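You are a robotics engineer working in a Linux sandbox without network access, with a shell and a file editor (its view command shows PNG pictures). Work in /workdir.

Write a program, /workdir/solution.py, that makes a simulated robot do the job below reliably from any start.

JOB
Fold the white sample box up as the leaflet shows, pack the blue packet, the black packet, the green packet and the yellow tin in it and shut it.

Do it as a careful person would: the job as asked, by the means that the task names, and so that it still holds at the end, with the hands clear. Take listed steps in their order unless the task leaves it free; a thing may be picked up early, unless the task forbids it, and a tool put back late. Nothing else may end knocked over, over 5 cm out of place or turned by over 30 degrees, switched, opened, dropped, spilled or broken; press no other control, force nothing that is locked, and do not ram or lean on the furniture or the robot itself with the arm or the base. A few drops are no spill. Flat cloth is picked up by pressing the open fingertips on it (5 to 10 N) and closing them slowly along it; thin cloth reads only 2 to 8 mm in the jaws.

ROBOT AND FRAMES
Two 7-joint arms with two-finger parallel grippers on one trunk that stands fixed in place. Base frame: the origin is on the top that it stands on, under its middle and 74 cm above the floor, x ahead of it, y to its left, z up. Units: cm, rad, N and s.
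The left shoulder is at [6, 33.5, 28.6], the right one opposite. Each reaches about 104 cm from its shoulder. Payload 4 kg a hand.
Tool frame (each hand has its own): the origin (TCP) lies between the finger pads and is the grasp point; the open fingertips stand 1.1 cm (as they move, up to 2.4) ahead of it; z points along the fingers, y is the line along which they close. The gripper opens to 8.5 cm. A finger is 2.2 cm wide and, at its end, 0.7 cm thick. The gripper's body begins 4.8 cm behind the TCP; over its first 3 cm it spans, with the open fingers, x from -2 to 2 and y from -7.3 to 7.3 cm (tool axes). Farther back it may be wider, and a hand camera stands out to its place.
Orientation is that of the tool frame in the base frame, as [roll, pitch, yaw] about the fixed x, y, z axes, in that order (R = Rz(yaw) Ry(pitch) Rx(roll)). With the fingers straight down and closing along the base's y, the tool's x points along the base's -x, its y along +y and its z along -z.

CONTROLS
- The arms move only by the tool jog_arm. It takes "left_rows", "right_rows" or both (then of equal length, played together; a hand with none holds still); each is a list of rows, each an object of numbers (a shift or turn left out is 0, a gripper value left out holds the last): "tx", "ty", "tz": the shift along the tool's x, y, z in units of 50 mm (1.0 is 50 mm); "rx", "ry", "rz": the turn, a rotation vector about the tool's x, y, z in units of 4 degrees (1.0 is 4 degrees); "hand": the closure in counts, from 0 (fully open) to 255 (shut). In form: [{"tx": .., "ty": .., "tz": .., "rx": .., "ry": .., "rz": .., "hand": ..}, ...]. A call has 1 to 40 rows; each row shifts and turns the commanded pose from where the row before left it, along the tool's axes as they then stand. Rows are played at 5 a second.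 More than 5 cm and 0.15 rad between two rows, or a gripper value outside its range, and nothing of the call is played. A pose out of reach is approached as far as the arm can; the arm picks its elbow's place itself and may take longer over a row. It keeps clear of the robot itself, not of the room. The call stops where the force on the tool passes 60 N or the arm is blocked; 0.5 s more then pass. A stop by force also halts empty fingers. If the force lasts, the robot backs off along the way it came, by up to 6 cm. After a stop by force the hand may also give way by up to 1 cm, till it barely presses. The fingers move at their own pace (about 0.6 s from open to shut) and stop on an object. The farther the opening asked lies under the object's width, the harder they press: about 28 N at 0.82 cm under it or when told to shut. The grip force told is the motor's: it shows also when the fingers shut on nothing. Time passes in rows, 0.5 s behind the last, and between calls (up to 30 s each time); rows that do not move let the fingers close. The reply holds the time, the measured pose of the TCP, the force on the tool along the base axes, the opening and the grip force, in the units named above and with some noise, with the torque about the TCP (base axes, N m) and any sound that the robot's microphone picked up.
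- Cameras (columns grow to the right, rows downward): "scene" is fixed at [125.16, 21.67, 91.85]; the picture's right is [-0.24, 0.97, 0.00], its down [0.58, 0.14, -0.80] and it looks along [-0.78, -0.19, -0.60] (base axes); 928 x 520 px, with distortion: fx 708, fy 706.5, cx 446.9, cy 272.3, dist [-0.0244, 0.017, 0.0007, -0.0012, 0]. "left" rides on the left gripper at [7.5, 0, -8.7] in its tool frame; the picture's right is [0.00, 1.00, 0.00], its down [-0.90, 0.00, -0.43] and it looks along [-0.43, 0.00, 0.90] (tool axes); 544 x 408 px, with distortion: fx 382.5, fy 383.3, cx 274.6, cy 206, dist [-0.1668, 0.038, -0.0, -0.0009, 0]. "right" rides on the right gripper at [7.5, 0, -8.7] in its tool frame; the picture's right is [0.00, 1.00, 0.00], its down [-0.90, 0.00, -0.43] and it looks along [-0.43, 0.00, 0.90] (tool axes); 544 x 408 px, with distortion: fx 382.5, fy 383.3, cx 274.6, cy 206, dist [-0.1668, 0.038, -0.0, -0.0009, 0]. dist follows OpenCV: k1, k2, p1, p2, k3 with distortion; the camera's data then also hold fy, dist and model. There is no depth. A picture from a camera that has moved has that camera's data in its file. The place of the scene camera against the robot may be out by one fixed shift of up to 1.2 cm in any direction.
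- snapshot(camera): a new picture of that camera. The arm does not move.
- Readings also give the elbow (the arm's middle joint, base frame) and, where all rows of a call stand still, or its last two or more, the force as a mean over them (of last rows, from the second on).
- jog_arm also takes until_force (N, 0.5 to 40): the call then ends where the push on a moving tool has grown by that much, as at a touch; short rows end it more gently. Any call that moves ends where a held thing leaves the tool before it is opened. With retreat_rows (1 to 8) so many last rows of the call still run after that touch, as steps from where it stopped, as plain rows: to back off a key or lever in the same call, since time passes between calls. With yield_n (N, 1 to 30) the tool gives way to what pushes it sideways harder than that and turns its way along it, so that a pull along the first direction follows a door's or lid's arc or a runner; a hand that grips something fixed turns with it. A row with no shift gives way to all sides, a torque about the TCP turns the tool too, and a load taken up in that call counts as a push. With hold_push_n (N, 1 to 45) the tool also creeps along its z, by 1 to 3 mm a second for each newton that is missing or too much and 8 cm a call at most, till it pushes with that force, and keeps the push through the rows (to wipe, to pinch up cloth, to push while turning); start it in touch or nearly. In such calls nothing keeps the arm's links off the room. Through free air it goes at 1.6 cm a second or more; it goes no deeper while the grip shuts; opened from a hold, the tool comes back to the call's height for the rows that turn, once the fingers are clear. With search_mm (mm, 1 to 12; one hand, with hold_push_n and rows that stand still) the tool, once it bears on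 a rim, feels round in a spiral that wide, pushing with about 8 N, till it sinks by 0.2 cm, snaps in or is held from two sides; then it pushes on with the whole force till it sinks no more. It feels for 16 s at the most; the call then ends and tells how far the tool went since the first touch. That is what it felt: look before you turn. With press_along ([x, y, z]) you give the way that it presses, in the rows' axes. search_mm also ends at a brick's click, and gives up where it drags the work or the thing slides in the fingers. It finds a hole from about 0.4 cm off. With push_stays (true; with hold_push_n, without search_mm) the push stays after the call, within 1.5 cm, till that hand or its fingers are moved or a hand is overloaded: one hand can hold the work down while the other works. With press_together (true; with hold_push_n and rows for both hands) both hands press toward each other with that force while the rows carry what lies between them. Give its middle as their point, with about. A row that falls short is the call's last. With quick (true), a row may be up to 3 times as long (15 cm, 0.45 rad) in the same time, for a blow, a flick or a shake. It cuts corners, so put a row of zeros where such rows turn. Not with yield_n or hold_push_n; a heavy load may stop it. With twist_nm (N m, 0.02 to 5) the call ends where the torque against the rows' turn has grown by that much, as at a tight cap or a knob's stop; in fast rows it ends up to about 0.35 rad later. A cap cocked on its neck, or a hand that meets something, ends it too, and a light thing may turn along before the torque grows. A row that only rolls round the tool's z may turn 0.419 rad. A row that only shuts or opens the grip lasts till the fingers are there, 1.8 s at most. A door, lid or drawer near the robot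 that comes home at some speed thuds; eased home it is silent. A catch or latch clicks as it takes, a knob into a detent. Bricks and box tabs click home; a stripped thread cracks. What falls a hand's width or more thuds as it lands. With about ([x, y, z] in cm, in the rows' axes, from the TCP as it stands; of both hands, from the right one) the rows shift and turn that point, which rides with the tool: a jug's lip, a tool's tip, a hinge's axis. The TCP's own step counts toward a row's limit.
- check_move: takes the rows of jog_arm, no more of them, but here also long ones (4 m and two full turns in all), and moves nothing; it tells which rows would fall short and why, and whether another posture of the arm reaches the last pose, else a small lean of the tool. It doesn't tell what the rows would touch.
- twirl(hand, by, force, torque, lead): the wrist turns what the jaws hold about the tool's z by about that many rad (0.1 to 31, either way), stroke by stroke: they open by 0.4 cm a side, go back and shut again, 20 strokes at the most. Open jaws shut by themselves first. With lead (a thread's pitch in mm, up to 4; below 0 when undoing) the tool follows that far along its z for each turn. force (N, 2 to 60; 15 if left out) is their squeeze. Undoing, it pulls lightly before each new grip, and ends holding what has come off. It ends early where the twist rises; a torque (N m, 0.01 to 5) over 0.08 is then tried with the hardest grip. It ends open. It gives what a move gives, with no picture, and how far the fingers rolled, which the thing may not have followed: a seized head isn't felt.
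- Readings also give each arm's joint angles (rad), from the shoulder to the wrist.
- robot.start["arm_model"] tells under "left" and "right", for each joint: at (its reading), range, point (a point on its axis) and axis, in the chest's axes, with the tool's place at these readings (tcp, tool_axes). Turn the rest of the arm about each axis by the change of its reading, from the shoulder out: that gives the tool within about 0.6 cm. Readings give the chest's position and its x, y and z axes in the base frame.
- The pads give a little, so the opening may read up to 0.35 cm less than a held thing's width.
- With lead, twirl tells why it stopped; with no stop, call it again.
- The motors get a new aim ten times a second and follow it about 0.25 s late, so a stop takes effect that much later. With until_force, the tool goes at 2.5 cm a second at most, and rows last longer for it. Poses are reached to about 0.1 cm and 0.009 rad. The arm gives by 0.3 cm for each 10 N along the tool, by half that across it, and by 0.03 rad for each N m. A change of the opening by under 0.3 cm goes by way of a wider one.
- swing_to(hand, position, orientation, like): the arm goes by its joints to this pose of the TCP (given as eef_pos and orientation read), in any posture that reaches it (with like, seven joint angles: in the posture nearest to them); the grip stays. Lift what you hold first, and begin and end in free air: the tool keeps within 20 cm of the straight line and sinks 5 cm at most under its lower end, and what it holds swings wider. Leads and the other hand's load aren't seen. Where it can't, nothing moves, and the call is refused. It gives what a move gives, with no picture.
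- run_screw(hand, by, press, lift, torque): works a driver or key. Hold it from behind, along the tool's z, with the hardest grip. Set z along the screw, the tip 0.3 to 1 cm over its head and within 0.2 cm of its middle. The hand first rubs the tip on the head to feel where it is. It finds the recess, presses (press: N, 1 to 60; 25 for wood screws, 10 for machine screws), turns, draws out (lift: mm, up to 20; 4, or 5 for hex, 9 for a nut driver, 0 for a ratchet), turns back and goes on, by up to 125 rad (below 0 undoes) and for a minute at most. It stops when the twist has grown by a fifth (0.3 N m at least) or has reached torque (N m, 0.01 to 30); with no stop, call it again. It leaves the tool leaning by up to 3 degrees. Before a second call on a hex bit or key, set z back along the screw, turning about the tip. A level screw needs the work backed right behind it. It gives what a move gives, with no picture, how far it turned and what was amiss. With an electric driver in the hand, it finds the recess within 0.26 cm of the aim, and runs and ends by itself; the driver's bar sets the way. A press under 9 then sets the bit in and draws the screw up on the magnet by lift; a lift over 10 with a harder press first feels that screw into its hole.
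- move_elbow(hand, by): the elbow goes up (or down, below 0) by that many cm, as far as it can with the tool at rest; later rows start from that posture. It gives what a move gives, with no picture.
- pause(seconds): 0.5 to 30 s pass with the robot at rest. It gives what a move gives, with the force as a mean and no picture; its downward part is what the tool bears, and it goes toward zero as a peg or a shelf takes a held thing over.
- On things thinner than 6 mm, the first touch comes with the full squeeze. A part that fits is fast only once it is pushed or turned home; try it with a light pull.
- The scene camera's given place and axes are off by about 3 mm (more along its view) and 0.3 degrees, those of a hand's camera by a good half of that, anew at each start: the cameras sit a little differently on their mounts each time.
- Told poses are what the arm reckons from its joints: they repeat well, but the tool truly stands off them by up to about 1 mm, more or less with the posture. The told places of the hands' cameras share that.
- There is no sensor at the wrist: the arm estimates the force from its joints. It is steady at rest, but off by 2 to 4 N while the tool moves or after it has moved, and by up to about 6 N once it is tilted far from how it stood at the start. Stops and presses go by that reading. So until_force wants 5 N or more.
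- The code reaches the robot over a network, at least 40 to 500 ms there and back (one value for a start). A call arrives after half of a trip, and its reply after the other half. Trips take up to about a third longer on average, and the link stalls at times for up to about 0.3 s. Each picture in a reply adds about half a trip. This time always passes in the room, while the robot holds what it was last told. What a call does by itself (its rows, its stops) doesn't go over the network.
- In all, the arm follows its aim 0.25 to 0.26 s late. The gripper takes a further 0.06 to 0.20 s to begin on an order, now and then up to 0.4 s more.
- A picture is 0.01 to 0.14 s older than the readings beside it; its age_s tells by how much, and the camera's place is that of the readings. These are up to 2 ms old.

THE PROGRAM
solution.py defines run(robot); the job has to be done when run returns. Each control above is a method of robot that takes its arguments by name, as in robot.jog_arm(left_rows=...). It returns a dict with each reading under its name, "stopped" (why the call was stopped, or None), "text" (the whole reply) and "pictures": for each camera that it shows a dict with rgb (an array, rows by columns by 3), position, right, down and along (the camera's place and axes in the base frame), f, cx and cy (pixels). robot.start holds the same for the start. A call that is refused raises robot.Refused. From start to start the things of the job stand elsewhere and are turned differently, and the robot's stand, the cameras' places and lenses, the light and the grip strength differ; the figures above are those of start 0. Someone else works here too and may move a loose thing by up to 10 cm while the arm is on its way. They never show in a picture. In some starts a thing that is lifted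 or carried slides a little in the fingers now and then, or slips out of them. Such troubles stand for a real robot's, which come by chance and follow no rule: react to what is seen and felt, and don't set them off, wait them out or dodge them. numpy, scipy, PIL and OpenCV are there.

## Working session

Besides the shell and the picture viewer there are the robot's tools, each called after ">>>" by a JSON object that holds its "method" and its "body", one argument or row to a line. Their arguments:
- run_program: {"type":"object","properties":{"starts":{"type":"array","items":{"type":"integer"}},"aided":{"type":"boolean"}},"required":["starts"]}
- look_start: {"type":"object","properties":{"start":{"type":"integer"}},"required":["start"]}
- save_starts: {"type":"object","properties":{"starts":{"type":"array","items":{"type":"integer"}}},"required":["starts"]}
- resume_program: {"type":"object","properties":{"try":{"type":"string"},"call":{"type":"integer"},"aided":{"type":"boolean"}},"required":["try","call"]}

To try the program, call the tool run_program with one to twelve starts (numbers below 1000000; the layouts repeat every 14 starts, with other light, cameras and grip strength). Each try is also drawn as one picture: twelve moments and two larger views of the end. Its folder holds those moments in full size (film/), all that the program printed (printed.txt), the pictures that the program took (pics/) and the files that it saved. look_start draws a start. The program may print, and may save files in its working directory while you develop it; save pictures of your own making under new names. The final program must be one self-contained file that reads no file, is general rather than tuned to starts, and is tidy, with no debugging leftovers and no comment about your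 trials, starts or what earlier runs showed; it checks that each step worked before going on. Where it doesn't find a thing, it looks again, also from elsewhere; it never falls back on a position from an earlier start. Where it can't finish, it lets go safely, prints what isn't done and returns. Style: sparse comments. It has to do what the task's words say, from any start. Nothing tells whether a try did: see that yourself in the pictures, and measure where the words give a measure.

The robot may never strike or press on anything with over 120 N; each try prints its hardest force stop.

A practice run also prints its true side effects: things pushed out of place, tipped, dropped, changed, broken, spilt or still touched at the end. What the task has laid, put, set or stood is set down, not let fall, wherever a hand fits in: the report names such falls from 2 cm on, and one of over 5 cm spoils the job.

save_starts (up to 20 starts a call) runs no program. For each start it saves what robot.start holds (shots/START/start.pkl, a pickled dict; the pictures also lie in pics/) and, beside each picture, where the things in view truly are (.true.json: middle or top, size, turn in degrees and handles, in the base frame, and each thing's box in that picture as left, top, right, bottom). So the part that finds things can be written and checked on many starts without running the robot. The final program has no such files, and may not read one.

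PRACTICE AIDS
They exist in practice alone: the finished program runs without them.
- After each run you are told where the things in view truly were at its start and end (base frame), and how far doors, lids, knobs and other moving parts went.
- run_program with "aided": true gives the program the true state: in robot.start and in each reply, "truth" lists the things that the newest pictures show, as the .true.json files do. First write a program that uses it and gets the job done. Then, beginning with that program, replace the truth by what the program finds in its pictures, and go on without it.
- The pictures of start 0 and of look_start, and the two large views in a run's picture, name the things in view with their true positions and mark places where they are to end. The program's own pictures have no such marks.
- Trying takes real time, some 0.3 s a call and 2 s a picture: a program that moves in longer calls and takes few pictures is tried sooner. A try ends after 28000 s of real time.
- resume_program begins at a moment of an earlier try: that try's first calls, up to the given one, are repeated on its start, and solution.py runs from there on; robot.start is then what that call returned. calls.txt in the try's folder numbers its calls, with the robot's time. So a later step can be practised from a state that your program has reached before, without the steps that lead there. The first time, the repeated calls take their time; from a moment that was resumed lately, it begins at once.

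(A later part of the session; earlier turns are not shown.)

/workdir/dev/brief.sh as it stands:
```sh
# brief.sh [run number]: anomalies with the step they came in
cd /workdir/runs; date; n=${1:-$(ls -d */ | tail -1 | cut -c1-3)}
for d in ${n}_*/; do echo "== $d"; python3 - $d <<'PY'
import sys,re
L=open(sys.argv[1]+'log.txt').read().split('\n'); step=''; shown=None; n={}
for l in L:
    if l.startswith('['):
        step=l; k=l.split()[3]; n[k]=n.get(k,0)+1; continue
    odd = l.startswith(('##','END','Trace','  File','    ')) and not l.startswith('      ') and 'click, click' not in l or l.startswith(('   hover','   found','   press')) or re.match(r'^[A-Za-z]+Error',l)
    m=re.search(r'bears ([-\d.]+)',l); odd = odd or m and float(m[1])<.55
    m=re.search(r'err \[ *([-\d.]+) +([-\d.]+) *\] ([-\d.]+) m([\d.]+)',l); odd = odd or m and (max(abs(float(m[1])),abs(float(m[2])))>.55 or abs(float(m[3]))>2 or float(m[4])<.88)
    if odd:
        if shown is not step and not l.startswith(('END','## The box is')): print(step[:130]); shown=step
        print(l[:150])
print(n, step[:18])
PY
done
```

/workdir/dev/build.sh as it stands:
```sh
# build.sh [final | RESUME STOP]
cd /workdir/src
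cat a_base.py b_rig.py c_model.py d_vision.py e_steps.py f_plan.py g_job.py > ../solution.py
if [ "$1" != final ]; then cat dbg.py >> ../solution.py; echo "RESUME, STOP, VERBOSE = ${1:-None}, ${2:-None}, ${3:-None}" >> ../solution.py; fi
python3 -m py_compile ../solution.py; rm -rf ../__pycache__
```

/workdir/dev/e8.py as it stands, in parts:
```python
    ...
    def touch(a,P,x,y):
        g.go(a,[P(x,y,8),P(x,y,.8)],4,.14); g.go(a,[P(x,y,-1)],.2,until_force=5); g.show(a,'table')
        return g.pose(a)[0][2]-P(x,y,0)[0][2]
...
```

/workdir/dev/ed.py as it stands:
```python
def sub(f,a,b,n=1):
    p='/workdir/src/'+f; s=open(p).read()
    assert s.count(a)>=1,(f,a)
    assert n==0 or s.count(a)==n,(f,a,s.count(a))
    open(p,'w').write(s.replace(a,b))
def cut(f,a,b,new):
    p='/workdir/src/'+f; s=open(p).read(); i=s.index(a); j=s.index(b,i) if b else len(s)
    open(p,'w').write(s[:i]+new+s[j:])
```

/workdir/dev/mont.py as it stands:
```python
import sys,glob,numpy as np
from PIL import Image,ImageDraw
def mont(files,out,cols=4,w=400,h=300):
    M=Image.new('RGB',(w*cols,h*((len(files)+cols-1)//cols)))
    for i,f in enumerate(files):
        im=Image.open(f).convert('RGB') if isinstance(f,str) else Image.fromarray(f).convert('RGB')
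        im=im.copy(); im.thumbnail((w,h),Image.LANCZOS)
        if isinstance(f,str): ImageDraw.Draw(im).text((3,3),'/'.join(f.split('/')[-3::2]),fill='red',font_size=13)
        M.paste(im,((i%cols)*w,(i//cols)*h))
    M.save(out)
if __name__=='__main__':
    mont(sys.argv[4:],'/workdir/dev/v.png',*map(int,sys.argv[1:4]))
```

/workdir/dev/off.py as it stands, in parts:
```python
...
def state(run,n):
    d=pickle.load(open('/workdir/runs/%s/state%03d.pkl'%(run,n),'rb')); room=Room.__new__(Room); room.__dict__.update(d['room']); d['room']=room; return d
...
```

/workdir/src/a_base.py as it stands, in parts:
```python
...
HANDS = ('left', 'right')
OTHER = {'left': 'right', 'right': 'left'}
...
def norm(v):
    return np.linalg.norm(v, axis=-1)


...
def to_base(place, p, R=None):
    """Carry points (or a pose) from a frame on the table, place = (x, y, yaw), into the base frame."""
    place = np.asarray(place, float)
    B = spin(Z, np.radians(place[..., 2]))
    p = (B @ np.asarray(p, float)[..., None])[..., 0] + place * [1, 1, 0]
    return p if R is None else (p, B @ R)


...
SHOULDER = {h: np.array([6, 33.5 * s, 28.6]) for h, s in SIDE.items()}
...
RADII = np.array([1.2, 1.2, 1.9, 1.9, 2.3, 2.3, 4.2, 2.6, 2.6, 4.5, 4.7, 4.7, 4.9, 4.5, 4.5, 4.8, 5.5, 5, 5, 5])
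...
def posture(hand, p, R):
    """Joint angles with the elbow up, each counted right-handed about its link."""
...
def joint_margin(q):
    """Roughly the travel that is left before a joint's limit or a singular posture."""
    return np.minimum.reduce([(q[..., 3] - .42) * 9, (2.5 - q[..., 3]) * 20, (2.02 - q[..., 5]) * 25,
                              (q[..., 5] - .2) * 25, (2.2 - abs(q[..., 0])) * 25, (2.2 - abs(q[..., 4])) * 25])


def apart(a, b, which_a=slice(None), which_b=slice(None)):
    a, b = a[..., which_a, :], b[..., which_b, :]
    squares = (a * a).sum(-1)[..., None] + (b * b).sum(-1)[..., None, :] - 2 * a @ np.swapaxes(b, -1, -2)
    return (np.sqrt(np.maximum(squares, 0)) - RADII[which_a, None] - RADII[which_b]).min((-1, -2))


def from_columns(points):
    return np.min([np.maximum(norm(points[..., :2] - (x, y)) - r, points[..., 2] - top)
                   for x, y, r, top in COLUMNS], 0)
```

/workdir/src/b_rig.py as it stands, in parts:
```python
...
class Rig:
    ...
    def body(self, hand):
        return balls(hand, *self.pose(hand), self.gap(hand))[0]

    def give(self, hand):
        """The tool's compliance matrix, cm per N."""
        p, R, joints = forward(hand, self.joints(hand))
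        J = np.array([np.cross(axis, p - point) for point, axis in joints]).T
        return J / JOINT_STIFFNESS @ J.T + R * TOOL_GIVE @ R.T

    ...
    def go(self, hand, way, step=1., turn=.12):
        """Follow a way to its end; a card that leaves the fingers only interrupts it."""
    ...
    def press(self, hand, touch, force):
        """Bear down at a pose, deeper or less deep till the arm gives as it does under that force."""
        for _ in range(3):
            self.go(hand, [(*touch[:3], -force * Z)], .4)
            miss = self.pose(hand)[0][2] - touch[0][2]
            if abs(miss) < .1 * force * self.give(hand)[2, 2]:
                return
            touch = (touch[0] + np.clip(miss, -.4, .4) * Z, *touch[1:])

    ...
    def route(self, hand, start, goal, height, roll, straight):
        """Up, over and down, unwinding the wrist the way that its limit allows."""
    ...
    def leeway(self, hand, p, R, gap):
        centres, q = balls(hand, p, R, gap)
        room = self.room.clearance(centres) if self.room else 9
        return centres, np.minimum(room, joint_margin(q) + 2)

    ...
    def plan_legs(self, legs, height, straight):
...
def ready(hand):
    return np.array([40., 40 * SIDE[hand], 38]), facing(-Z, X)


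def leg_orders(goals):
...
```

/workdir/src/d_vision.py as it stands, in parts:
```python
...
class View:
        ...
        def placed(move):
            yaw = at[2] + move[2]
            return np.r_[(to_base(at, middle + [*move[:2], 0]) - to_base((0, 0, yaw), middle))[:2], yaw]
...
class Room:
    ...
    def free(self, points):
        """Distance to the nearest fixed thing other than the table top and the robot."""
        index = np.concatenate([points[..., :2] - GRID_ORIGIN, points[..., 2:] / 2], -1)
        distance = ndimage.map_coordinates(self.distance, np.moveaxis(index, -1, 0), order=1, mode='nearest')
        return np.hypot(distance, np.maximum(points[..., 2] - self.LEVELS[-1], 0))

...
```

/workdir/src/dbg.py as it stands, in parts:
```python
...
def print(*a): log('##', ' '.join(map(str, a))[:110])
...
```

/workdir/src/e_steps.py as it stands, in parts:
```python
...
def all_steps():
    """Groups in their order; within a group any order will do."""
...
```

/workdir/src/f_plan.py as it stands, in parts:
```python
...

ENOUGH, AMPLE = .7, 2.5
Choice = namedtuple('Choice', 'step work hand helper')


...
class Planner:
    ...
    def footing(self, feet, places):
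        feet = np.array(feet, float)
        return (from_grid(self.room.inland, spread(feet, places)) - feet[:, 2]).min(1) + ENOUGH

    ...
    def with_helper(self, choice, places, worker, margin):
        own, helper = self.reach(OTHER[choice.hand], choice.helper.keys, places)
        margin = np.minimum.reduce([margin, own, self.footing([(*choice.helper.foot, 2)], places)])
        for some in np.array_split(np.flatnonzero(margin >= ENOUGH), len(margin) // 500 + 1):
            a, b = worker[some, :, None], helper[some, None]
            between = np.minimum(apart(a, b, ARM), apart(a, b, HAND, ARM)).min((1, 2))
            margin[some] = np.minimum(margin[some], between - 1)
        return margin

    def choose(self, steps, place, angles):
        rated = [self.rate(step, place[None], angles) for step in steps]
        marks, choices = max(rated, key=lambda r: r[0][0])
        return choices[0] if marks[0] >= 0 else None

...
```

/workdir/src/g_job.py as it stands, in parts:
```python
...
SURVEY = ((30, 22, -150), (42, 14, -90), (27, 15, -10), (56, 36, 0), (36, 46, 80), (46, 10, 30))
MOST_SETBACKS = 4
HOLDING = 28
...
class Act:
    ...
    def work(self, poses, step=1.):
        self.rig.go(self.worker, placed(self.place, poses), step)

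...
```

```bash
cd /workdir; ls runs/042_start5 runs/042_start5/film; sed -n '365,400p' runs/042_start5/calls.txt | cut -c1-220; tail -30 runs/042_start5/printed.txt | cut -c1-250
```

```text
runs/042_start5:
calls.txt
film
film.png
log.txt
look028.pkl
look048.pkl
look053.pkl
look072.pkl
look094.pkl
look114.pkl
look134.pkl
look154.pkl
look172.pkl
look187.pkl
look205.pkl
look224.pkl
look243.pkl
look259.pkl
look275.pkl
look290.pkl
look300.pkl
look318.pkl
look323.pkl
look347.pkl
look365.pkl
pics
printed.txt
solution.py
state037.pkl
state048.pkl
state053.pkl
state072.pkl
state083.pkl
state094.pkl
state104.pkl
state114.pkl
state134.pkl
state154.pkl
state172.pkl
state187.pkl
state196.pkl
state205.pkl
state215.pkl
state224.pkl
state234.pkl
state243.pkl
state259.pkl
state275.pkl
state290.pkl
state300.pkl
state318.pkl
state323.pkl
state347.pkl
state365.pkl

runs/042_start5/film:
00_0s.png
01_34s.png
02_76s.png
03_121s.png
04_183s.png
05_258s.png
06_374s.png
07_477s.png
08_679s.png
09_938s.png
10_1047s.png
11_1218s.png
365 1086.9 s snapshot
366 1097.0 s jog_arm
367 1100.3 s jog_arm
368 1100.5 s snapshot
369 1101.8 s jog_arm
370 1105.3 s jog_arm
371 1106.2 s jog_arm
372 1108.9 s jog_arm
373 1111.8 s jog_arm
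374 1112.7 s jog_arm
375 1114.1 s jog_arm
376 1119.6 s jog_arm
377 1122.8 s jog_arm
378 1126.0 s jog_arm
379 1128.5 s jog_arm
380 1136.2 s jog_arm
381 1138.8 s jog_arm
382 1147.3 s jog_arm
383 1149.6 s jog_arm
384 1159.1 s jog_arm
385 1167.6 s jog_arm
386 1170.0 s jog_arm
387 1179.5 s jog_arm
388 1188.0 s jog_arm
389 1190.3 s jog_arm
390 1197.9 s jog_arm
391 1199.3 s jog_arm
392 1200.8 s jog_arm
393 1202.3 s jog_arm
394 1204.4 s jog_arm
395 1205.9 s jog_arm
396 1214.8 s jog_arm
397 1218.3 s jog_arm
```

View /workdir/runs/042_start5/film/10_1047s.png

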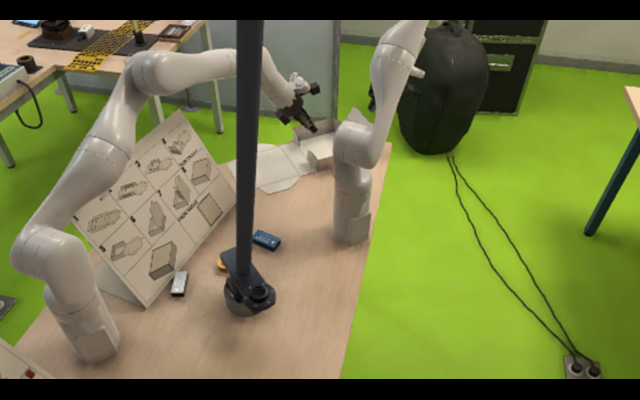

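View /workdir/runs/042_start5/film/11_1218s.png

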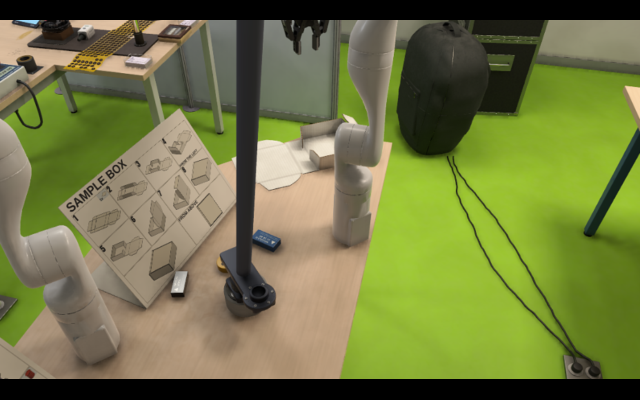

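```bash
cd /workdir/src; python3 - <<'E'
exec(open('../dev/ed.py').read())
sub('f_plan.py',"""        margin = np.minimum.reduce([margin, own, self.footing([(*choice.helper.foot, 2)], places)])
""","""        stretch = norm(to_base(places, (*choice.helper.foot, 0))[:, :2] - SHOULDER[OTHER[choice.hand]][:2])
        margin = np.minimum.reduce([margin, own, self.footing([(*choice.helper.foot, 2)], places),
                                    (FIRM_REACH - stretch) / 3])
""")
sub('f_plan.py',"ENOUGH, AMPLE = .7, 2.5\n","ENOUGH, AMPLE = .7, 2.5\nFIRM_REACH = 82  # farther out, an arm gives too much to hold the box\n")
E
cd ../dev; ls rooms; (python3 t4.py 4 5 1 > o1.txt 2>&1 &  python3 t4.py 0 8 10 > o2.txt 2>&1; wait); cat o1.txt o2.txt
```

```text
room0.pkl
room1.pkl
room10.pkl
room11.pkl
room12.pkl
room13.pkl
room2.pkl
room3.pkl
room4.pkl
room5.pkl
room6.pkl
room8.pkl
room9.pkl
4 
   MOVE [ 21 -32  43] n=3 grips=1 2s hit=[]: s+L2.3 
   MOVE [ 41 -32  73] n=11 grips=1 9s hit=['blu', 'gre']: s-R1.7 e+-R2.3 e--R2.3 
   MOVE [  41  -36 -137] n=16 grips=1 9s hit=['bla']: e++R2.5 e-+R2.4 innL2.5 
   MOVE [ 41 -30  93] n=14 grips=1 5s hit=[]: froR2.3 w+L1.8 
   MOVE [  19  -20 -117] n=20 grips=2 7s hit=[]: flaR2.4 w-L1.7 bluL2.5 blaL2.5 greL2.5 yelL2.5 bacR2.5 
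   MOVE [  31  -30 -137] n=7 grips=1 5s hit=[]: lidR2.5
5 
   MOVE [  7 -20  33] n=4 grips=1 2s hit=[]: s+L2.2 
   MOVE [ 41 -26  83] n=18 grips=1 10s hit=['bla', 'gre']: s-R2.3 e+-R2.3 e--R2.3 
   MOVE [  45  -40 -177] n=11 grips=1 10s hit=['blu', 'yel']: e-+R2.4 e++R2.4 innL2.5 
   MOVE [ 41 -30  93] n=10 grips=1 5s hit=[]: froR2.3 w+L1.8 
   MOVE [ 33 -44 -27] n=14 grips=1 5s hit=[]: flaL2.5 w-L2.0 bluR1.6 blaR2.5 greR2.5 yelR2.4 bacL2.5 lidL2.4
1 s-R2.4 
   MOVE [27 -6 80] n=14 grips=1 6s hit=[]: s+L1.6 e+-R2.5 e--R2.2 
   MOVE [ 25 -16  10] n=8 grips=1 8s hit=['blu']: e-+L2.4 e++L2.4 
   MOVE [21 -4 30] n=7 grips=1 5s hit=['gre']: innL2.3 
   MOVE [21 -4 50] n=3 grips=1 3s hit=[]: froL1.3 
   MOVE [ 15 -20 -20] n=11 grips=1 5s hit=[]: flaR2.2 w+L1.9 
   MOVE [ 15 -20 -30] n=2 grips=1 4s hit=[]: w-R1.3 bluL2.4 blaL2.5 greL2.5 yelL2.5 
   MOVE [ 19 -14 -80] n=6 grips=1 4s hit=[]: bacR2.5 
   MOVE [23 36 10] n=26 grips=1 4s hit=[]: lidL1.7
0 s-L0.8 
   MOVE [ 46   6 115] n=16 grips=1 29s hit=['blu', 'gre', 'yel']: s+L1.7!bla e--L2.3 e+-L2.3 e-+R1.8 e++L1.8 innL2.4 froL1.2 flaL2.4 w-R1.6 
   MOVE [ 40  16 175] n=9 grips=1 6s hit=['bla']: w+L2.4 bluL2.5 blaL2.5 greL2.5 yelL2.5 bacR2.5 lidR2.5
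8 s-R2.5!bla 
   MOVE [ 40  10 -59] n=15 grips=1 35s hit=['blu', 'bla']: s+R2.5 e-+L2.5 e+-R2.5 e++L2.5 e--R2.4 innL2.4 froR1.7 w-L2.4 flaL1.4 
   MOVE [ 34   8 -59] n=4 grips=1 8s hit=[]: w+R2.4 bluL2.5 blaL2.5 greL2.5 yelL2.5 bacL2.5 lidL1.4
10 
   MOVE [ 32  -3 145] n=11 grips=1 2s hit=['blu', 'gre', 'yel']: s+R2.4 s-L2.3 e-+R2.5 e--L2.3 e++R2.0 e+-L2.0 innL2.5 
   MOVE [ 40   5 125] n=5 grips=1 5s hit=[]: froL1.7 w+R2.3 w-L2.1 flaL0.6 bluL2.5 blaL2.5 greL2.5 yelL2.5 
   MOVE [ 40   5 175] n=6 grips=1 4s hit=[]: bacR2.5 lidR2.5
```

```bash
cd /workdir/src; python3 - <<'E'
exec(open('../dev/ed.py').read())
sub('b_rig.py',"""        for _ in range(3):
            self.go(hand, [(*touch[:3], -force * Z)], .4)
""","""        force = min(force, 3 / self.give(hand)[2, 2])  # an arm that lags by more counts as blocked
        for _ in range(3):
            self.go(hand, [(*touch[:3], -force * Z)], .4)
""")
sub('g_job.py',"MOST_SETBACKS = 4","MOST_SETBACKS = 5")
E
sh ../dev/build.sh
```

```text
(no output)
```

>>> {"method": "run_program", "body": {
  "starts": [0,1,3,5,6,8],
  "aided": true
}}

```text
start 0: the program ran to its end; ended at 1375 s after 457 calls; force stops 0; side effects: none; picture: runs/043_start0/film.png
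truly, at the start (base frame, cm): white sample box middle [17.6, -13.6, 0.2], turned 115.0 degrees; blue packet middle [28.2, 15.9, 1.0], turned -103.0 degrees; white sample box inside top [17.4, -13.7, 0.3], turned 115.0 degrees; black packet middle [39.5, 23.5, 0.9], turned 2.0 degrees; green packet middle [36.0, 2.6, 1.0], turned 130.0 degrees; yellow tin middle [47.4, 7.4, 0.9], turned -61.0 degrees; white sample box left front ear middle [31.6, -19.5, 0.2], turned to -0.0 degrees (shut 90.0, open 0.0); white sample box inner wall middle [32.1, -6.9, 0.2], turned to -0.0 degrees (shut 90.0, open 0.0); white sample box wall top middle [29.5, -8.1, 0.2], turned to -0.0 degrees (shut 90.0, open 0.0); white sample box front wall middle [26.9, -9.3, 0.2], turned to -0.0 degrees (shut 90.0, open 0.0); white sample box left side middle [22.3, -23.8, 0.2], turned to 0.0 degrees (shut 90.0, open 0.0); white sample box right front ear middle [22.2, 0.9, 0.2], turned to -0.0 degrees (shut 90.0, open 0.0); white sample box left back ear middle [13.1, -28.1, 0.2], turned to 0.0 degrees (shut 90.0, open 0.0)
truly, at the end (base frame, cm): white sample box middle [38.7, 1.6, 0.2], turned -6.0 degrees
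truly, parts that move: white sample box left front ear turns from 90 (shut) to 0 (open) degrees: -0 at the start, -27.9 to 153.6 on the way, 89.6 at the end; white sample box inner wall turns from 90 (shut) to 0 (open) degrees: -0 at the start, -0.1 to 121.8 on the way, 99.2 at the end; white sample box wall top turns from 90 (shut) to 0 (open) degrees: -0 at the start, -0 to 83.8 on the way, 79.8 at the end; white sample box front wall turns from 90 (shut) to 0 (open) degrees: -0 at the start, -0.1 to 90.7 on the way, 89.5 at the end; white sample box left side turns from 90 (shut) to 0 (open) degrees: 0 at the start, 0 to 146.7 on the way, 89.3 at the end; white sample box right front ear turns from 90 (shut) to 0 (open) degrees: -0 at the start, -27.5 to 155.4 on the way, 89.6 at the end; white sample box left back ear turns from 90 (shut) to 0 (open) degrees: 0 at the start, -27.9 to 153.7 on the way, 89.5 at the end; white sample box right side turns from 90 (shut) to 0 (open) degrees: -0 at the start, -0 to 146.2 on the way, 89.3 at the end

start 1: the program ran to its end; ended at 1314 s after 461 calls; force stops 0; side effects: none; picture: runs/043_start1/film.png
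truly, at the start (base frame, cm): white sample box middle [17.0, -4.1, 0.2], turned -160.0 degrees; blue packet middle [24.3, 20.4, 1.0], turned 63.0 degrees; white sample box inside top [17.1, -4.2, 0.3], turned -160.0 degrees; black packet middle [17.2, 39.5, 0.9], turned 168.0 degrees; green packet middle [8.2, 20.2, 1.0], turned -164.0 degrees; yellow tin middle [17.0, 29.1, 0.9], turned 103.0 degrees; white sample box left side middle [27.5, -0.2, 0.2], turned to -0.0 degrees (shut 90.0, open 0.0); white sample box left front ear middle [23.9, 9.4, 0.2], turned to -0.0 degrees (shut 90.0, open 0.0); white sample box left back ear middle [31.1, -9.7, 0.2], turned to 0.0 degrees (shut 90.0, open 0.0); white sample box front wall middle [13.4, 5.5, 0.2], turned to -0.0 degrees (shut 90.0, open 0.0); white sample box left lid wing middle [33.6, -19.5, 0.2], turned to -0.0 degrees (shut 90.0, open 0.0); white sample box back wall middle [20.6, -13.7, 0.2], turned to -0.0 degrees (shut 90.0, open 0.0); white sample box wall top middle [12.4, 8.2, 0.2], turned to -0.0 degrees (shut 90.0, open 0.0); white sample box inner wall middle [11.4, 10.9, 0.2], turned to -0.0 degrees (shut 90.0, open 0.0); white sample box lid middle [24.0, -22.7, 0.2], turned to -0.0 degrees (shut 90.0, open 0.0); white sample box right side middle [6.5, -8.0, 0.2], turned to -0.0 degrees (shut 90.0, open 0.0)
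truly, at the end (base frame, cm): white sample box right lid wing middle [31.7, 33.1, 3.1], turned to 94.3 degrees (shut 90.0, open 0.0); white sample box right side middle [32.4, 32.8, 2.7], turned to 89.5 degrees (shut 90.0, open 0.0); white sample box lid middle [23.7, 33.0, 5.1], turned to 93.6 degrees (shut 90.0, open 0.0); white sample box back wall middle [23.3, 40.0, 2.7], turned to 87.6 degrees (shut 90.0, open 0.0); white sample box wall top middle [24.1, 24.9, 5.3], turned to 79.5 degrees (shut 90.0, open 0.0); white sample box lid flap middle [24.1, 25.7, 2.8], turned to 86.2 degrees (shut 90.0, open 0.0); white sample box inner wall middle [24.1, 25.3, 2.9], turned to 99.6 degrees (shut 90.0, open 0.0); white sample box front wall middle [24.2, 24.6, 2.7], turned to 89.5 degrees (shut 90.0, open 0.0); white sample box left lid wing middle [15.7, 32.2, 3.1], turned to 95.1 degrees (shut 90.0, open 0.0); white sample box left side middle [15.1, 31.7, 2.7], turned to 89.5 degrees (shut 90.0, open 0.0)
truly, parts that move: white sample box left side turns from 90 (shut) to 0 (open) degrees: -0 at the start, -0 to 146.8 on the way, 89.5 at the end; white sample box left front ear turns from 90 (shut) to 0 (open) degrees: -0 at the start, -27.9 to 156 on the way, 89.6 at the end; white sample box left back ear turns from 90 (shut) to 0 (open) degrees: 0 at the start, -27.9 to 153.6 on the way, 89.6 at the end; white sample box front wall turns from 90 (shut) to 0 (open) degrees: -0 at the start, -0.1 to 90.6 on the way, 89.5 at the end; white sample box left lid wing turns from 90 (shut) to 0 (open) degrees: -0 at the start, -0 to 171.8 on the way, 95.1 at the end; white sample box back wall turns from 90 (shut) to 0 (open) degrees: -0 at the start, -0.4 to 90.5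 on the way, 87.6 at the end; white sample box wall top turns from 90 (shut) to 0 (open) degrees: -0 at the start, -0.2 to 85 on the way, 79.5 at the end; white sample box inner wall turns from 90 (shut) to 0 (open) degrees: -0 at the start, -0.1 to 120.3 on the way, 99.6 at the end

start 3: the program ran to its end; ended at 1079 s after 393 calls; force stops 0; side effects: none; picture: runs/043_start3/film.png
truly, at the start (base frame, cm): white sample box middle [52.5, 17.0, 0.2], turned 176.0 degrees; blue packet middle [46.6, 55.0, 1.0], turned 81.0 degrees; white sample box inside top [52.5, 16.9, 0.3], turned 176.0 degrees; black packet middle [49.0, 46.0, 0.9], turned 76.0 degrees; green packet middle [37.4, 41.7, 1.0], turned -86.0 degrees; yellow tin middle [57.4, 53.3, 0.9], turned 143.0 degrees; leaflet middle [18.8, 3.8, 13.3], turned 100.0 degrees; white sample box right back ear middle [40.6, 7.8, 0.2], turned to 0.0 degrees (shut 90.0, open 0.0); white sample box right lid wing middle [40.9, -2.4, 0.2], turned to 0.0 degrees (shut 90.0, open 0.0); white sample box right side middle [41.4, 17.9, 0.2], turned to -0.0 degrees (shut 90.0, open 0.0); white sample box back wall middle [51.8, 6.8, 0.2], turned to -0.0 degrees (shut 90.0, open 0.0); white sample box lid middle [51.0, -2.8, 0.2], turned to -0.0 degrees (shut 90.0, open 0.0); white sample box right front ear middle [42.2, 28.1, 0.2], turned to -0.0 degrees (shut 90.0, open 0.0); white sample box lid flap middle [50.3, -12.0, 0.2], turned to 0.0 degrees (shut 90.0, open 0.0); white sample box left back ear middle [62.9, 6.0, 0.2], turned to 0.0 degrees (shut 90.0, open 0.0); white sample box left lid wing middle [61.1, -3.9, 0.2], turned to 0.0 degrees (shut 90.0, open 0.0)
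truly, at the end (base frame, cm): white sample box middle [55.9, 2.6, 0.2], turned 176.0 degrees; black nozzle holder middle [37.0, -43.0, 2.6], turned -90.0 degrees; red suction cup middle [42.9, -34.0, 0.9], turned -91.0 degrees; green seal ring middle [49.0, -43.0, 1.5], turned -90.0 degrees; seal rest middle [49.0, -43.0, 0.8], turned 90.0 degrees; grey end plate middle [41.0, -64.0, 1.8], turned 90.0 degrees
truly, parts that move: white sample box right back ear turns from 90 (shut) to 0 (open) degrees: 0 at the start, -27.9 to 153.1 on the way, 89.6 at the end; white sample box right lid wing turns from 90 (shut) to 0 (open) degrees: 0 at the start, 0 to 168.9 on the way, 95.1 at the end; white sample box right side turns from 90 (shut) to 0 (open) degrees: -0 at the start, -0 to 146.7 on the way, 89.3 at the end; white sample box back wall turns from 90 (shut) to 0 (open) degrees: -0 at the start, -0.4 to 90.5 on the way, 90 at the end; white sample box lid turns from 90 (shut) to 0 (open) degrees: -0 at the start, -0.7 to 90.7 on the way, 90.7 at the end; white sample box right front ear turns from 90 (shut) to 0 (open) degrees: -0 at the start, -27.9 to 153.7 on the way, 89.6 at the end; white sample box lid flap turns from 90 (shut) to 0 (open) degrees: 0 at the start, 0 to 115.4 on the way, 89.5 at the end; white sample box left back ear turns from 90 (shut) to 0 (open) degrees: 0 at the start, -27.6 to 153.6 on the way, 89.6 at the end

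start 5: the program ran to its end; ended at 202 s after 79 calls; force stops 0; side effects: none; picture: runs/043_start5/film.png
truly, at the start (base frame, cm): white sample box middle [13.4, -16.3, 0.2], turned 33.0 degrees; white sample box inside top [13.4, -16.1, 0.3], turned 33.0 degrees; black packet middle [31.7, -34.6, 0.9], turned -74.0 degrees; green packet middle [39.3, -39.4, 1.0], turned -49.0 degrees; leaflet middle [26.5, 8.0, 13.3], turned -49.0 degrees; white sample box right front ear middle [28.4, -18.8, 0.2], turned to -0.0 degrees (shut 90.0, open 0.0); white sample box inner wall middle [22.1, -29.6, 0.2], turned to -0.0 degrees (shut 90.0, open 0.0); white sample box right side middle [22.9, -10.2, 0.2], turned to -0.0 degrees (shut 90.0, open 0.0); white sample box wall top middle [20.6, -27.3, 0.2], turned to -0.0 degrees (shut 90.0, open 0.0); white sample box front wall middle [19.0, -24.8, 0.2], turned to -0.0 degrees (shut 90.0, open 0.0); white sample box right back ear middle [17.3, -1.6, 0.2], turned to 0.0 degrees (shut 90.0, open 0.0)
truly, at the end (base frame, cm): white sample box middle [8.4, -19.7, 0.2], turned 32.0 degrees; blue packet middle [28.7, -50.5, 1.0], turned 32.0 degrees; white sample box inside top [8.3, -19.6, 0.3], turned 32.0 degrees; black packet middle [31.7, -34.6, 0.9], turned -74.0 degrees; green packet middle [39.3, -39.4, 1.0], turned -49.0 degrees; yellow tin middle [23.9, -43.2, 0.9], turned 92.0 degrees; white sample box right side middle [15.9, -15.0, 2.7], turned to 85.5 degrees (shut 90.0, open 0.0); white sample box left side middle [-1.0, -25.7, 0.2], turned to 0.3 degrees (shut 90.0, open 0.0); white sample box right front ear middle [21.9, -23.2, 2.6], turned to -12.7 degrees (shut 90.0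, open 0.0); white sample box right back ear middle [11.0, -6.1, 2.6], turned to -12.7 degrees (shut 90.0, open 0.0); white sample box back wall middle [2.9, -11.1, 0.2], turned to 0.1 degrees (shut 90.0, open 0.0); white sample box left back ear middle [-6.5, -17.1, 0.2], turned to 0.3 degrees (shut 90.0, open 0.0); white sample box front wall middle [13.9, -28.4, 0.2], turned to 0.0 degrees (shut 90.0, open 0.0); white sample box left front ear middle [4.5, -34.4, 0.2], turned to -0.0 degrees (shut 90.0, open 0.0); white sample box wall top middle [15.5, -30.8, 0.2], turned to -0.0 degrees (shut 90.0, open 0.0); white sample box inner wall middle [17.0, -33.2, 0.2], turned to -0.0 degrees (shut 90.0, open 0.0)
truly, parts that move: white sample box right front ear turns from 90 (shut) to 0 (open) degrees: -0 at the start, -28.8 to -0 on the way, -12.7 at the end; white sample box inner wall turns from 90 (shut) to 0 (open) degrees: -0 at the start, -0 to -0 on the way, -0 at the end; white sample box right side turns from 90 (shut) to 0 (open) degrees: -0 at the start, -0 to 147.1 on the way, 85.5 at the end; white sample box wall top turns from 90 (shut) to 0 (open) degrees: -0 at the start, -0 to -0 on the way, -0 at the end; white sample box front wall turns from 90 (shut) to 0 (open) degrees: -0 at the start, -0 to -0 on the way, 0 at the end; white sample box right back ear turns from 90 (shut) to 0 (open) degrees: 0 at the start, -28.7 to 0.2 on the way, -12.7 at the end; white sample box right lid wing turns from 90 (shut) to 0 (open) degrees: 0 at the start, 0 to 0.1 on the way, 0.1 at the end; white sample box back wall turns from 90 (shut) to 0 (open) degrees: -0 at the start, -0 to 0.1 on the way, 0.1 at the end

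start 6: the program ran to its end; ended at 996 s after 380 calls; force stops 0; side effects: none; picture: runs/043_start6/film.png
truly, at the start (base frame, cm): white sample box middle [51.4, 2.6, 0.2], turned -157.0 degrees; blue packet middle [55.5, 30.8, 1.0], turned 26.0 degrees; white sample box inside top [51.5, 2.4, 0.3], turned -157.0 degrees; black packet middle [55.7, 39.6, 0.9], turned 57.0 degrees; green packet middle [41.2, 34.3, 1.0], turned 163.0 degrees; yellow tin middle [31.4, 30.2, 0.9], turned -103.0 degrees; white sample box right front ear middle [37.1, 7.6, 0.2], turned to -0.0 degrees (shut 90.0, open 0.0); leaflet middle [18.5, -4.0, 13.3], turned 88.0 degrees; white sample box right side middle [41.1, -1.8, 0.2], turned to -0.0 degrees (shut 90.0, open 0.0); white sample box front wall middle [47.4, 12.0, 0.2], turned to -0.0 degrees (shut 90.0, open 0.0); white sample box wall top middle [46.3, 14.6, 0.2], turned to -0.0 degrees (shut 90.0, open 0.0); white sample box inner wall middle [45.2, 17.3, 0.2], turned to -0.0 degrees (shut 90.0, open 0.0); white sample box right back ear middle [45.1, -11.2, 0.2], turned to 0.0 degrees (shut 90.0, open 0.0); white sample box back wall middle [55.4, -6.8, 0.2], turned to -0.0 degrees (shut 90.0, open 0.0); white sample box left front ear middle [57.7, 16.4, 0.2], turned to -0.0 degrees (shut 90.0, open 0.0); white sample box left side middle [61.7, 7.0, 0.2], turned to -0.0 degrees (shut 90.0, open 0.0)
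truly, at the end (base frame, cm): white sample box middle [56.7, -2.0, 0.2], turned 172.0 degrees; blue packet middle [60.2, 0.2, 1.3], turned -98.0 degrees; white sample box inside top [56.6, -2.2, 0.3], turned 172.0 degrees; black packet middle [52.8, -5.2, 1.2], turned -99.0 degrees; green packet middle [53.7, 1.6, 1.3], turned -97.0 degrees; yellow tin middle [58.7, -6.3, 1.2], turned 160.0 degrees; red suction cup middle [43.0, -44.0, 0.9], turned -90.0 degrees; black nozzle holder middle [37.0, -53.0, 2.6], turned -90.0 degrees; green seal ring middle [49.0, -53.0, 1.5], turned -90.0 degrees; seal rest middle [49.0, -53.0, 0.8], turned 90.0 degrees
truly, parts that move: white sample box right front ear turns from 90 (shut) to 0 (open) degrees: -0 at the start, -31.6 to 155 on the way, 89.6 at the end; white sample box right side turns from 90 (shut) to 0 (open) degrees: -0 at the start, -0 to 147.7 on the way, 89.2 at the end; white sample box front wall turns from 90 (shut) to 0 (open) degrees: -0 at the start, -0.1 to 90.6 on the way, 89.5 at the end; white sample box wall top turns from 90 (shut) to 0 (open) degrees: -0 at the start, -0 to 85.4 on the way, 82.2 at the end; white sample box inner wall turns from 90 (shut) to 0 (open) degrees: -0 at the start, -0 to 119.6 on the way, 96.9 at the end; white sample box right back ear turns from 90 (shut) to 0 (open) degrees: 0 at the start, -31.5 to 153.6 on the way, 89.6 at the end; white sample box back wall turns from 90 (shut) to 0 (open) degrees: -0 at the start, -0.5 to 90.5 on the way, 89.6 at the end; white sample box left front ear turns from 90 (shut) to 0 (open) degrees: -0 at the start, -26.2 to 155.1 on the way, 89.6 at the end

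start 8: the program ran to its end; ended at 1384 s after 449 calls; force stops 0; side effects: none; picture: runs/043_start8/film.png
truly, at the start (base frame, cm): white sample box middle [23.9, 0.4, 0.2], turned 161.0 degrees; blue packet middle [46.9, 22.1, 1.0], turned -132.0 degrees; white sample box inside top [23.8, 0.2, 0.3], turned 161.0 degrees; black packet middle [39.3, 15.0, 0.9], turned 98.0 degrees; green packet middle [23.9, 27.3, 1.0], turned -176.0 degrees; yellow tin middle [41.2, 29.8, 0.9], turned 13.0 degrees; white sample box left side middle [34.5, -3.3, 0.2], turned to 0.0 degrees (shut 90.0, open 0.0); white sample box left front ear middle [37.8, 6.4, 0.2], turned to -0.0 degrees (shut 90.0, open 0.0); white sample box left back ear middle [31.1, -12.9, 0.2], turned to 0.0 degrees (shut 90.0, open 0.0); white sample box front wall middle [27.2, 10.1, 0.2], turned to -0.0 degrees (shut 90.0, open 0.0); white sample box back wall middle [20.5, -9.3, 0.2], turned to -0.0 degrees (shut 90.0, open 0.0); white sample box wall top middle [28.1, 12.8, 0.2], turned to -0.0 degrees (shut 90.0, open 0.0); white sample box inner wall middle [29.1, 15.5, 0.2], turned to -0.0 degrees (shut 90.0, open 0.0); white sample box left lid wing middle [26.9, -22.0, 0.2], turned to 0.0 degrees (shut 90.0, open 0.0); white sample box lid middle [17.4, -18.4, 0.2], turned to -0.0 degrees (shut 90.0, open 0.0); white sample box right side middle [13.3, 4.1, 0.2], turned to -0.0 degrees (shut 90.0, open 0.0)
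truly, at the end (base frame, cm): white sample box middle [34.4, 12.8, 0.2], turned -62.0 degrees; white sample box left side middle [30.3, 20.4, 2.7], turned to 89.3 degrees (shut 90.0, open 0.0); white sample box back wall middle [41.3, 16.4, 2.7], turned to 87.5 degrees (shut 90.0, open 0.0); white sample box lid middle [35.1, 13.1, 5.3], turned to 92.2 degrees (shut 90.0, open 0.0)
truly, parts that move: white sample box left side turns from 90 (shut) to 0 (open) degrees: 0 at the start, 0 to 146.7 on the way, 89.3 at the end; white sample box left front ear turns from 90 (shut) to 0 (open) degrees: -0 at the start, -27.9 to 154.1 on the way, 89.6 at the end; white sample box left back ear turns from 90 (shut) to 0 (open) degrees: 0 at the start, -27.9 to 153.9 on the way, 89.4 at the end; white sample box front wall turns from 90 (shut) to 0 (open) degrees: -0 at the start, -0.4 to 90.6 on the way, 89.5 at the end; white sample box back wall turns from 90 (shut) to 0 (open) degrees: -0 at the start, -0.2 to 90.5 on the way, 87.5 at the end; white sample box wall top turns from 90 (shut) to 0 (open) degrees: -0 at the start, -1.1 to 92.7 on the way, 84.2 at the end; white sample box inner wall turns from 90 (shut) to 0 (open) degrees: -0 at the start, -0 to 102.9 on the way, 94.9 at the end; white sample box left lid wing turns from 90 (shut) to 0 (open) degrees: 0 at the start, 0 to 168.1 on the way, 95.1 at the end
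```

```bash
cd /workdir; sh dev/brief.sh; tail -15 runs/043_start5/log.txt | cut -c1-200
```

```text
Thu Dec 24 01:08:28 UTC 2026
== 043_start0/
[292 944s 882r] SLIDE left [-9.  0.  5.] 0.0 to [ 32.6  -8.  -15.5] 3
   hover False at [ 30.8 -12.2  -4.9] err [0.29 0.16] 0.1
[327 1035s 952r] PACK blue packet right db0.0 [28. 24.  0.] -> [ 29. -10.  75.] err [0.1 0. ]
     >> 331 jog_arm stopped in row 15 (right hand): the force on the tool changed by as much as was asked
## Setback: the right hand met something on its way down
[338 1059s 966r] PACK blue packet right db0.0 [28. 24.  0.] -> [ 29. -10.  75.] err [2.6 5. ]
   found blue packet [26. 19.  1.] err [0.1 0.1]
[419 1272s 1104r] FOLD lid left 0 1
   hover False at [38.8  1.6 -6.2] err [ 0.2  -0.16] -0.2
## The box is folded, packed and shut.
END 1182r bw=89 fw=90 iw=99 lbe=90 lfe=90 llwng=95 ls=89 l=92 lf=88 rbe=90 rfe=90 rlwng=95 rs=89 wt=80
{'survey': 1, 'FOLD': 14, 'PARK': 4, 'SLIDE': 6, 'PACK': 6} [424 1284s 1112r] 
== 043_start1/
[342 971s 800r] PACK green packet right db1.0 [ 8. 20. 15.] -> [ 13. -23. 420.] err [0. 0.]
     >> 349 jog_arm stopped in row 14 (right hand): the force on the tool changed by as much as was asked
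[374 1069s 863r] FOLD back left 0 0
## Setback: the fold stands at only 17 degrees
   look at [ 22.4  -1.3 -27.5] err [ 0.18 -0.64] 0.5 m0.94 n2 back=18 | bw=24 fw=90 iw=94 llwng=97 lf=65 rlwng=96 wt=83
[422 1207s 970r] FOLD lid left 0 1
   hover False at [23.5 32.2  3.3] err [-0.19 -0.49] 0.3
## The box is folded, packed and shut.
END 1053r bw=88 fw=90 iw=100 lbe=85 lfe=90 llwng=95 ls=90 l=94 lf=86 rbe=90 rfe=90 rlwng=94 rs=90 wt=80
{'survey': 1, 'FOLD': 15, 'SLIDE': 9, 'PARK': 1, 'PACK': 4} [428 1220s 978r] F
== 043_start3/
[292 807s 644r] PACK yellow tin left db0.0 [57. 53.  0.] -> [ 58.  -2. 266.] err [ 0.  -0.1]
## Setback: the arms stopped on their way: stopped in row 19 (left hand): the held thing left the tool; the comma
   found yellow tin [59. 14.  0.] err [ 0.1 -0.1]
[307 840s 664r] PACK yellow tin left db0.0 [59. 14.  0.] -> [ 58.  -2. 175.] err [ 0.1 -0.1]
     >> 316 jog_arm stopped in row 14 (left hand): the force on the tool changed by as much as was asked
[320 872s 682r] FOLD back right 0 0
## Setback: the fold stands at only 17 degrees
[357 976s 751r] FOLD lid right 0 0
   hover False at [ 55.7   2.7 176.2] err [ 0.08 -0.13] 0.2
## The box is folded, packed and shut.
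END 828r bw=90 fw=90 iw=99 lbe=90 lfe=90 llwng=95 ls=89 l=91 lf=90 rbe=90 rfe=90 rlwng=95 rs=89 wt=80
{'survey': 1, 'FOLD': 15, 'SLIDE': 2, 'PACK': 5} [361 986s 757r] FO
== 043_start5/
[48 123s 131r] FOLD s+ left 0 23
## Setback: no free way for the arms
[54 143s 142r] FOLD s+ left 0 23
## Setback: no free way for the arms
## Setback: no free way for the arms
## Setback: no free way for the arms
## Setback: no free way for the arms
## Stopped, as no free way for the arms. Not done: ('side', -1), ('side', 1), ('ear', -1, -1), ('ear', -1, 1), ('
## The hands could not draw back all the way: no free way for the arms
END 184r 
{'survey': 1, 'SLIDE': 1, 'FOLD': 2} [54 143s 142r] FOL
== 043_start6/
[260 689s 573r] PACK blue packet left db0.0 [56. 31. 27.] -> [ 60.   0. 261.] err [0.1 0.1]
## Setback: the blue packet is not between the fingers
[274 716s 589r] PACK blue packet left db0.0 [56. 31. 27.] -> [ 60.   0. 262.] err [7.7 4.3]
   found blue packet [48. 27. 26.] err [-0.15  0.15]
[278 727s 597r] PACK blue packet left db0.0 [48. 27. 26.] -> [ 60.   0. 262.] err [-0.15  0.15]
     >> 287 jog_arm stopped in row 14 (left hand): the force on the tool changed by as much as was asked
[342 890s 717r] FOLD lid right 0 0
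   hover False at [ 56.4  -1.9 172. ] err [0.22 0.22] -0.0
## The box is folded, packed and shut.
END 795r bw=90 fw=90 iw=97 lbe=90 lfe=90 llwng=96 ls=89 l=91 lf=89 rbe=90 rfe=90 rlwng=94 rs=89 wt=82
{'survey': 1, 'FOLD': 14, 'SLIDE': 2, 'PACK': 6} [346 901s 723r] FO
== 043_start8/
[27 84s 104r] PARK black packet left db0.0 [ 39.  15. 276.] -> [54. 14.  0.] err [-0.05 -0.05]
## Setback: the black packet is not between the fingers
   found black packet [48. 12. 97.] err [0.2  0.15]
[193 660s 661r] FOLD inner right 0 0
   settle 0.23 bears 0.54
[301 978s 898r] FOLD w+ left 0 9
     >> 302 jog_arm right hand out of reach, approached as far as the arm can: row 14 (row 14: the arm would meet the other arm; short by 3.2 cm and 0
## Setback: the arms stopped on their way: out of reach
[379 1190s 1029r] FOLD back left 0 0
## Setback: the fold stands at only 0 degrees
## The box is folded, packed and shut.
END 1167r bw=88 fw=90 iw=95 lbe=89 lfe=90 llwng=95 ls=89 l=92 lf=88 rbe=89 rfe=90 rlwng=96 rs=89 wt=84
{'survey': 1, 'FOLD': 16, 'PARK': 4, 'SLIDE': 3, 'PACK': 4} [415 1288s 1093r] 
[37 94s 111r] survey at [ 13.7 -16.3  33.5] err [ 0.16 -0.2 ] 0.5 blu [ 29 -51  32] bla [ 32 -34 106] gre [ 39 -39 132] yel [ 24 -43  30]
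[37 94s 112r] SLIDE left [1. 3. 3.] 0.5 to [  7.7 -20.3  33.5] 4
[48 123s 131r] FOLD s+ left 0 23
## Setback: no free way for the arms
[54 143s 142r] FOLD s+ left 0 23
   settle 0.00 bears 0.87
## Setback: no free way for the arms
## Setback: no free way for the arms
## Setback: no free way for the arms
## Setback: no free way for the arms
## Stopped, as no free way for the arms. Not done: ('side', -1), ('side', 1), ('ear', -1, -1), ('ear', -1, 1), ('
## The hands could not draw back all the way: no free way for the arms
END 184r 
```

```bash
cd /workdir/dev; cat > t9.py <<'E'
exec(open('off.py').read()); exec(open('../src/g_job.py').read())
class Fake(Rig):
    def __init__(s, room, poses):
        s.room, s.P, s.carrying = room, dict(poses), None; s.aim = {h: p[:2] for h, p in poses.items()}
    def pose(s, h): return s.P[h][:2]
    def gap(s, h): return s.P[h][2]
    def joints(s, h): return posture(h, *s.pose(h))
d = state('043_start5', 54); room = d['room']; P = Planner(room); G = all_steps()
c = P.choose(G[0], d['place'], d['angles'])
ends = {c.hand: placed(d['place'], c.work.poses[-1:])[0], OTHER[c.hand]: placed(d['place'], c.helper.poses[-1:])[0]}
ends = {h: (np.r_[p[0][:2], 9], p[1], p[2]) for h, p in ends.items()}
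rig = Fake(room, ends)
for h in HANDS: print(h, rig.pose(h)[0], rig.joints(h), rig.leeway(h, rig.pose(h)[0][None], rig.pose(h)[1][None], rig.gap(h))[1])
print('apart', apart(rig.body('left'), rig.body('right')))
goals = {h: ready(h) for h in HANDS}
for legs in leg_orders(goals): print([list(l) for l in legs], rig.plan_legs(legs, 9, False)[0])
for h in HANDS:
    for level in (9, 16, 24, 32, 40):
        p, R = rig.route(h, rig.pose(h), ready(h), level, rig.joints(h)[6], False); cen, free = rig.leeway(h, p, R, rig.gap(h)); i = free.argmin()
        print(h, level, free.min().round(1), p[i], 'room', (room.free(cen[i]) - RADII).min().round(1), 'col', (from_columns(cen[i][:-1]) - RADII[:-1]).min().round(1), 'jm', joint_margin(posture(h, p[i], R[i])).round(1), 'apart', apart(cen, rig.body(OTHER[h])[None]).min().round(1))
E
python3 t9.py
```

```text
left [ 19.48 -13.01   9.  ] [-1.16  0.65 -0.    1.73 -0.31  0.75 -1.5 ] [6.37]
right [  3.59 -21.46   9.  ] [ 1.99  0.54  0.    2.35 -0.11  0.87 -0.05] [1.36]
apart 10.012761647403558
[['left', 'right']] -1.8413408583496
[['left'], ['right']] -1.8413408583496
[['right'], ['left']] -1.8413408583496
[['right', 'left'], ['right']] -1.8413408583496
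[['right'], ['left'], ['right']] -1.8413408583496
[['left', 'right'], ['left']] -1.8413408583496
[['left'], ['right'], ['left']] -1.8413408583496
left 9 -4.1 [37.27 -0.28 18.67] room -4.1 col 10.7 jm 11.3 apart 10.0
left 16 -1.7 [35.28 -1.34 22.47] room -1.7 col 11.2 jm 10.9 apart 10.1
left 24 -1.0 [35.   -0.62 28.12] room -1.0 col 11.8 jm 10.1 apart 10.1
left 32 4.4 [34.86 -0.26 33.76] room 4.4 col 12.1 jm 8.9 apart 10.1
left 40 6.7 [ 19.48 -13.01  12.88] room 6.7 col 9.2 jm 11.5 apart 10.1
right 9 -5.1 [  5.54 -17.51  12.05] room 23.3 col -5.1 jm 5.1 apart -8.0
right 16 -4.6 [  5.55 -18.04  18.32] room 25.5 col -4.6 jm 6.3 apart -8.0
right 24 -4.0 [  5.61 -18.56  25.47] room 26.6 col -4.0 jm 8.5 apart -5.3
right 32 -3.6 [  5.68 -18.93  32.63] room 28.4 col -3.6 jm 7.1 apart -5.3
right 40 -3.5 [  5.75 -19.08  40.  ] room 31.6 col -3.5 jm 1.1 apart -4.1
```

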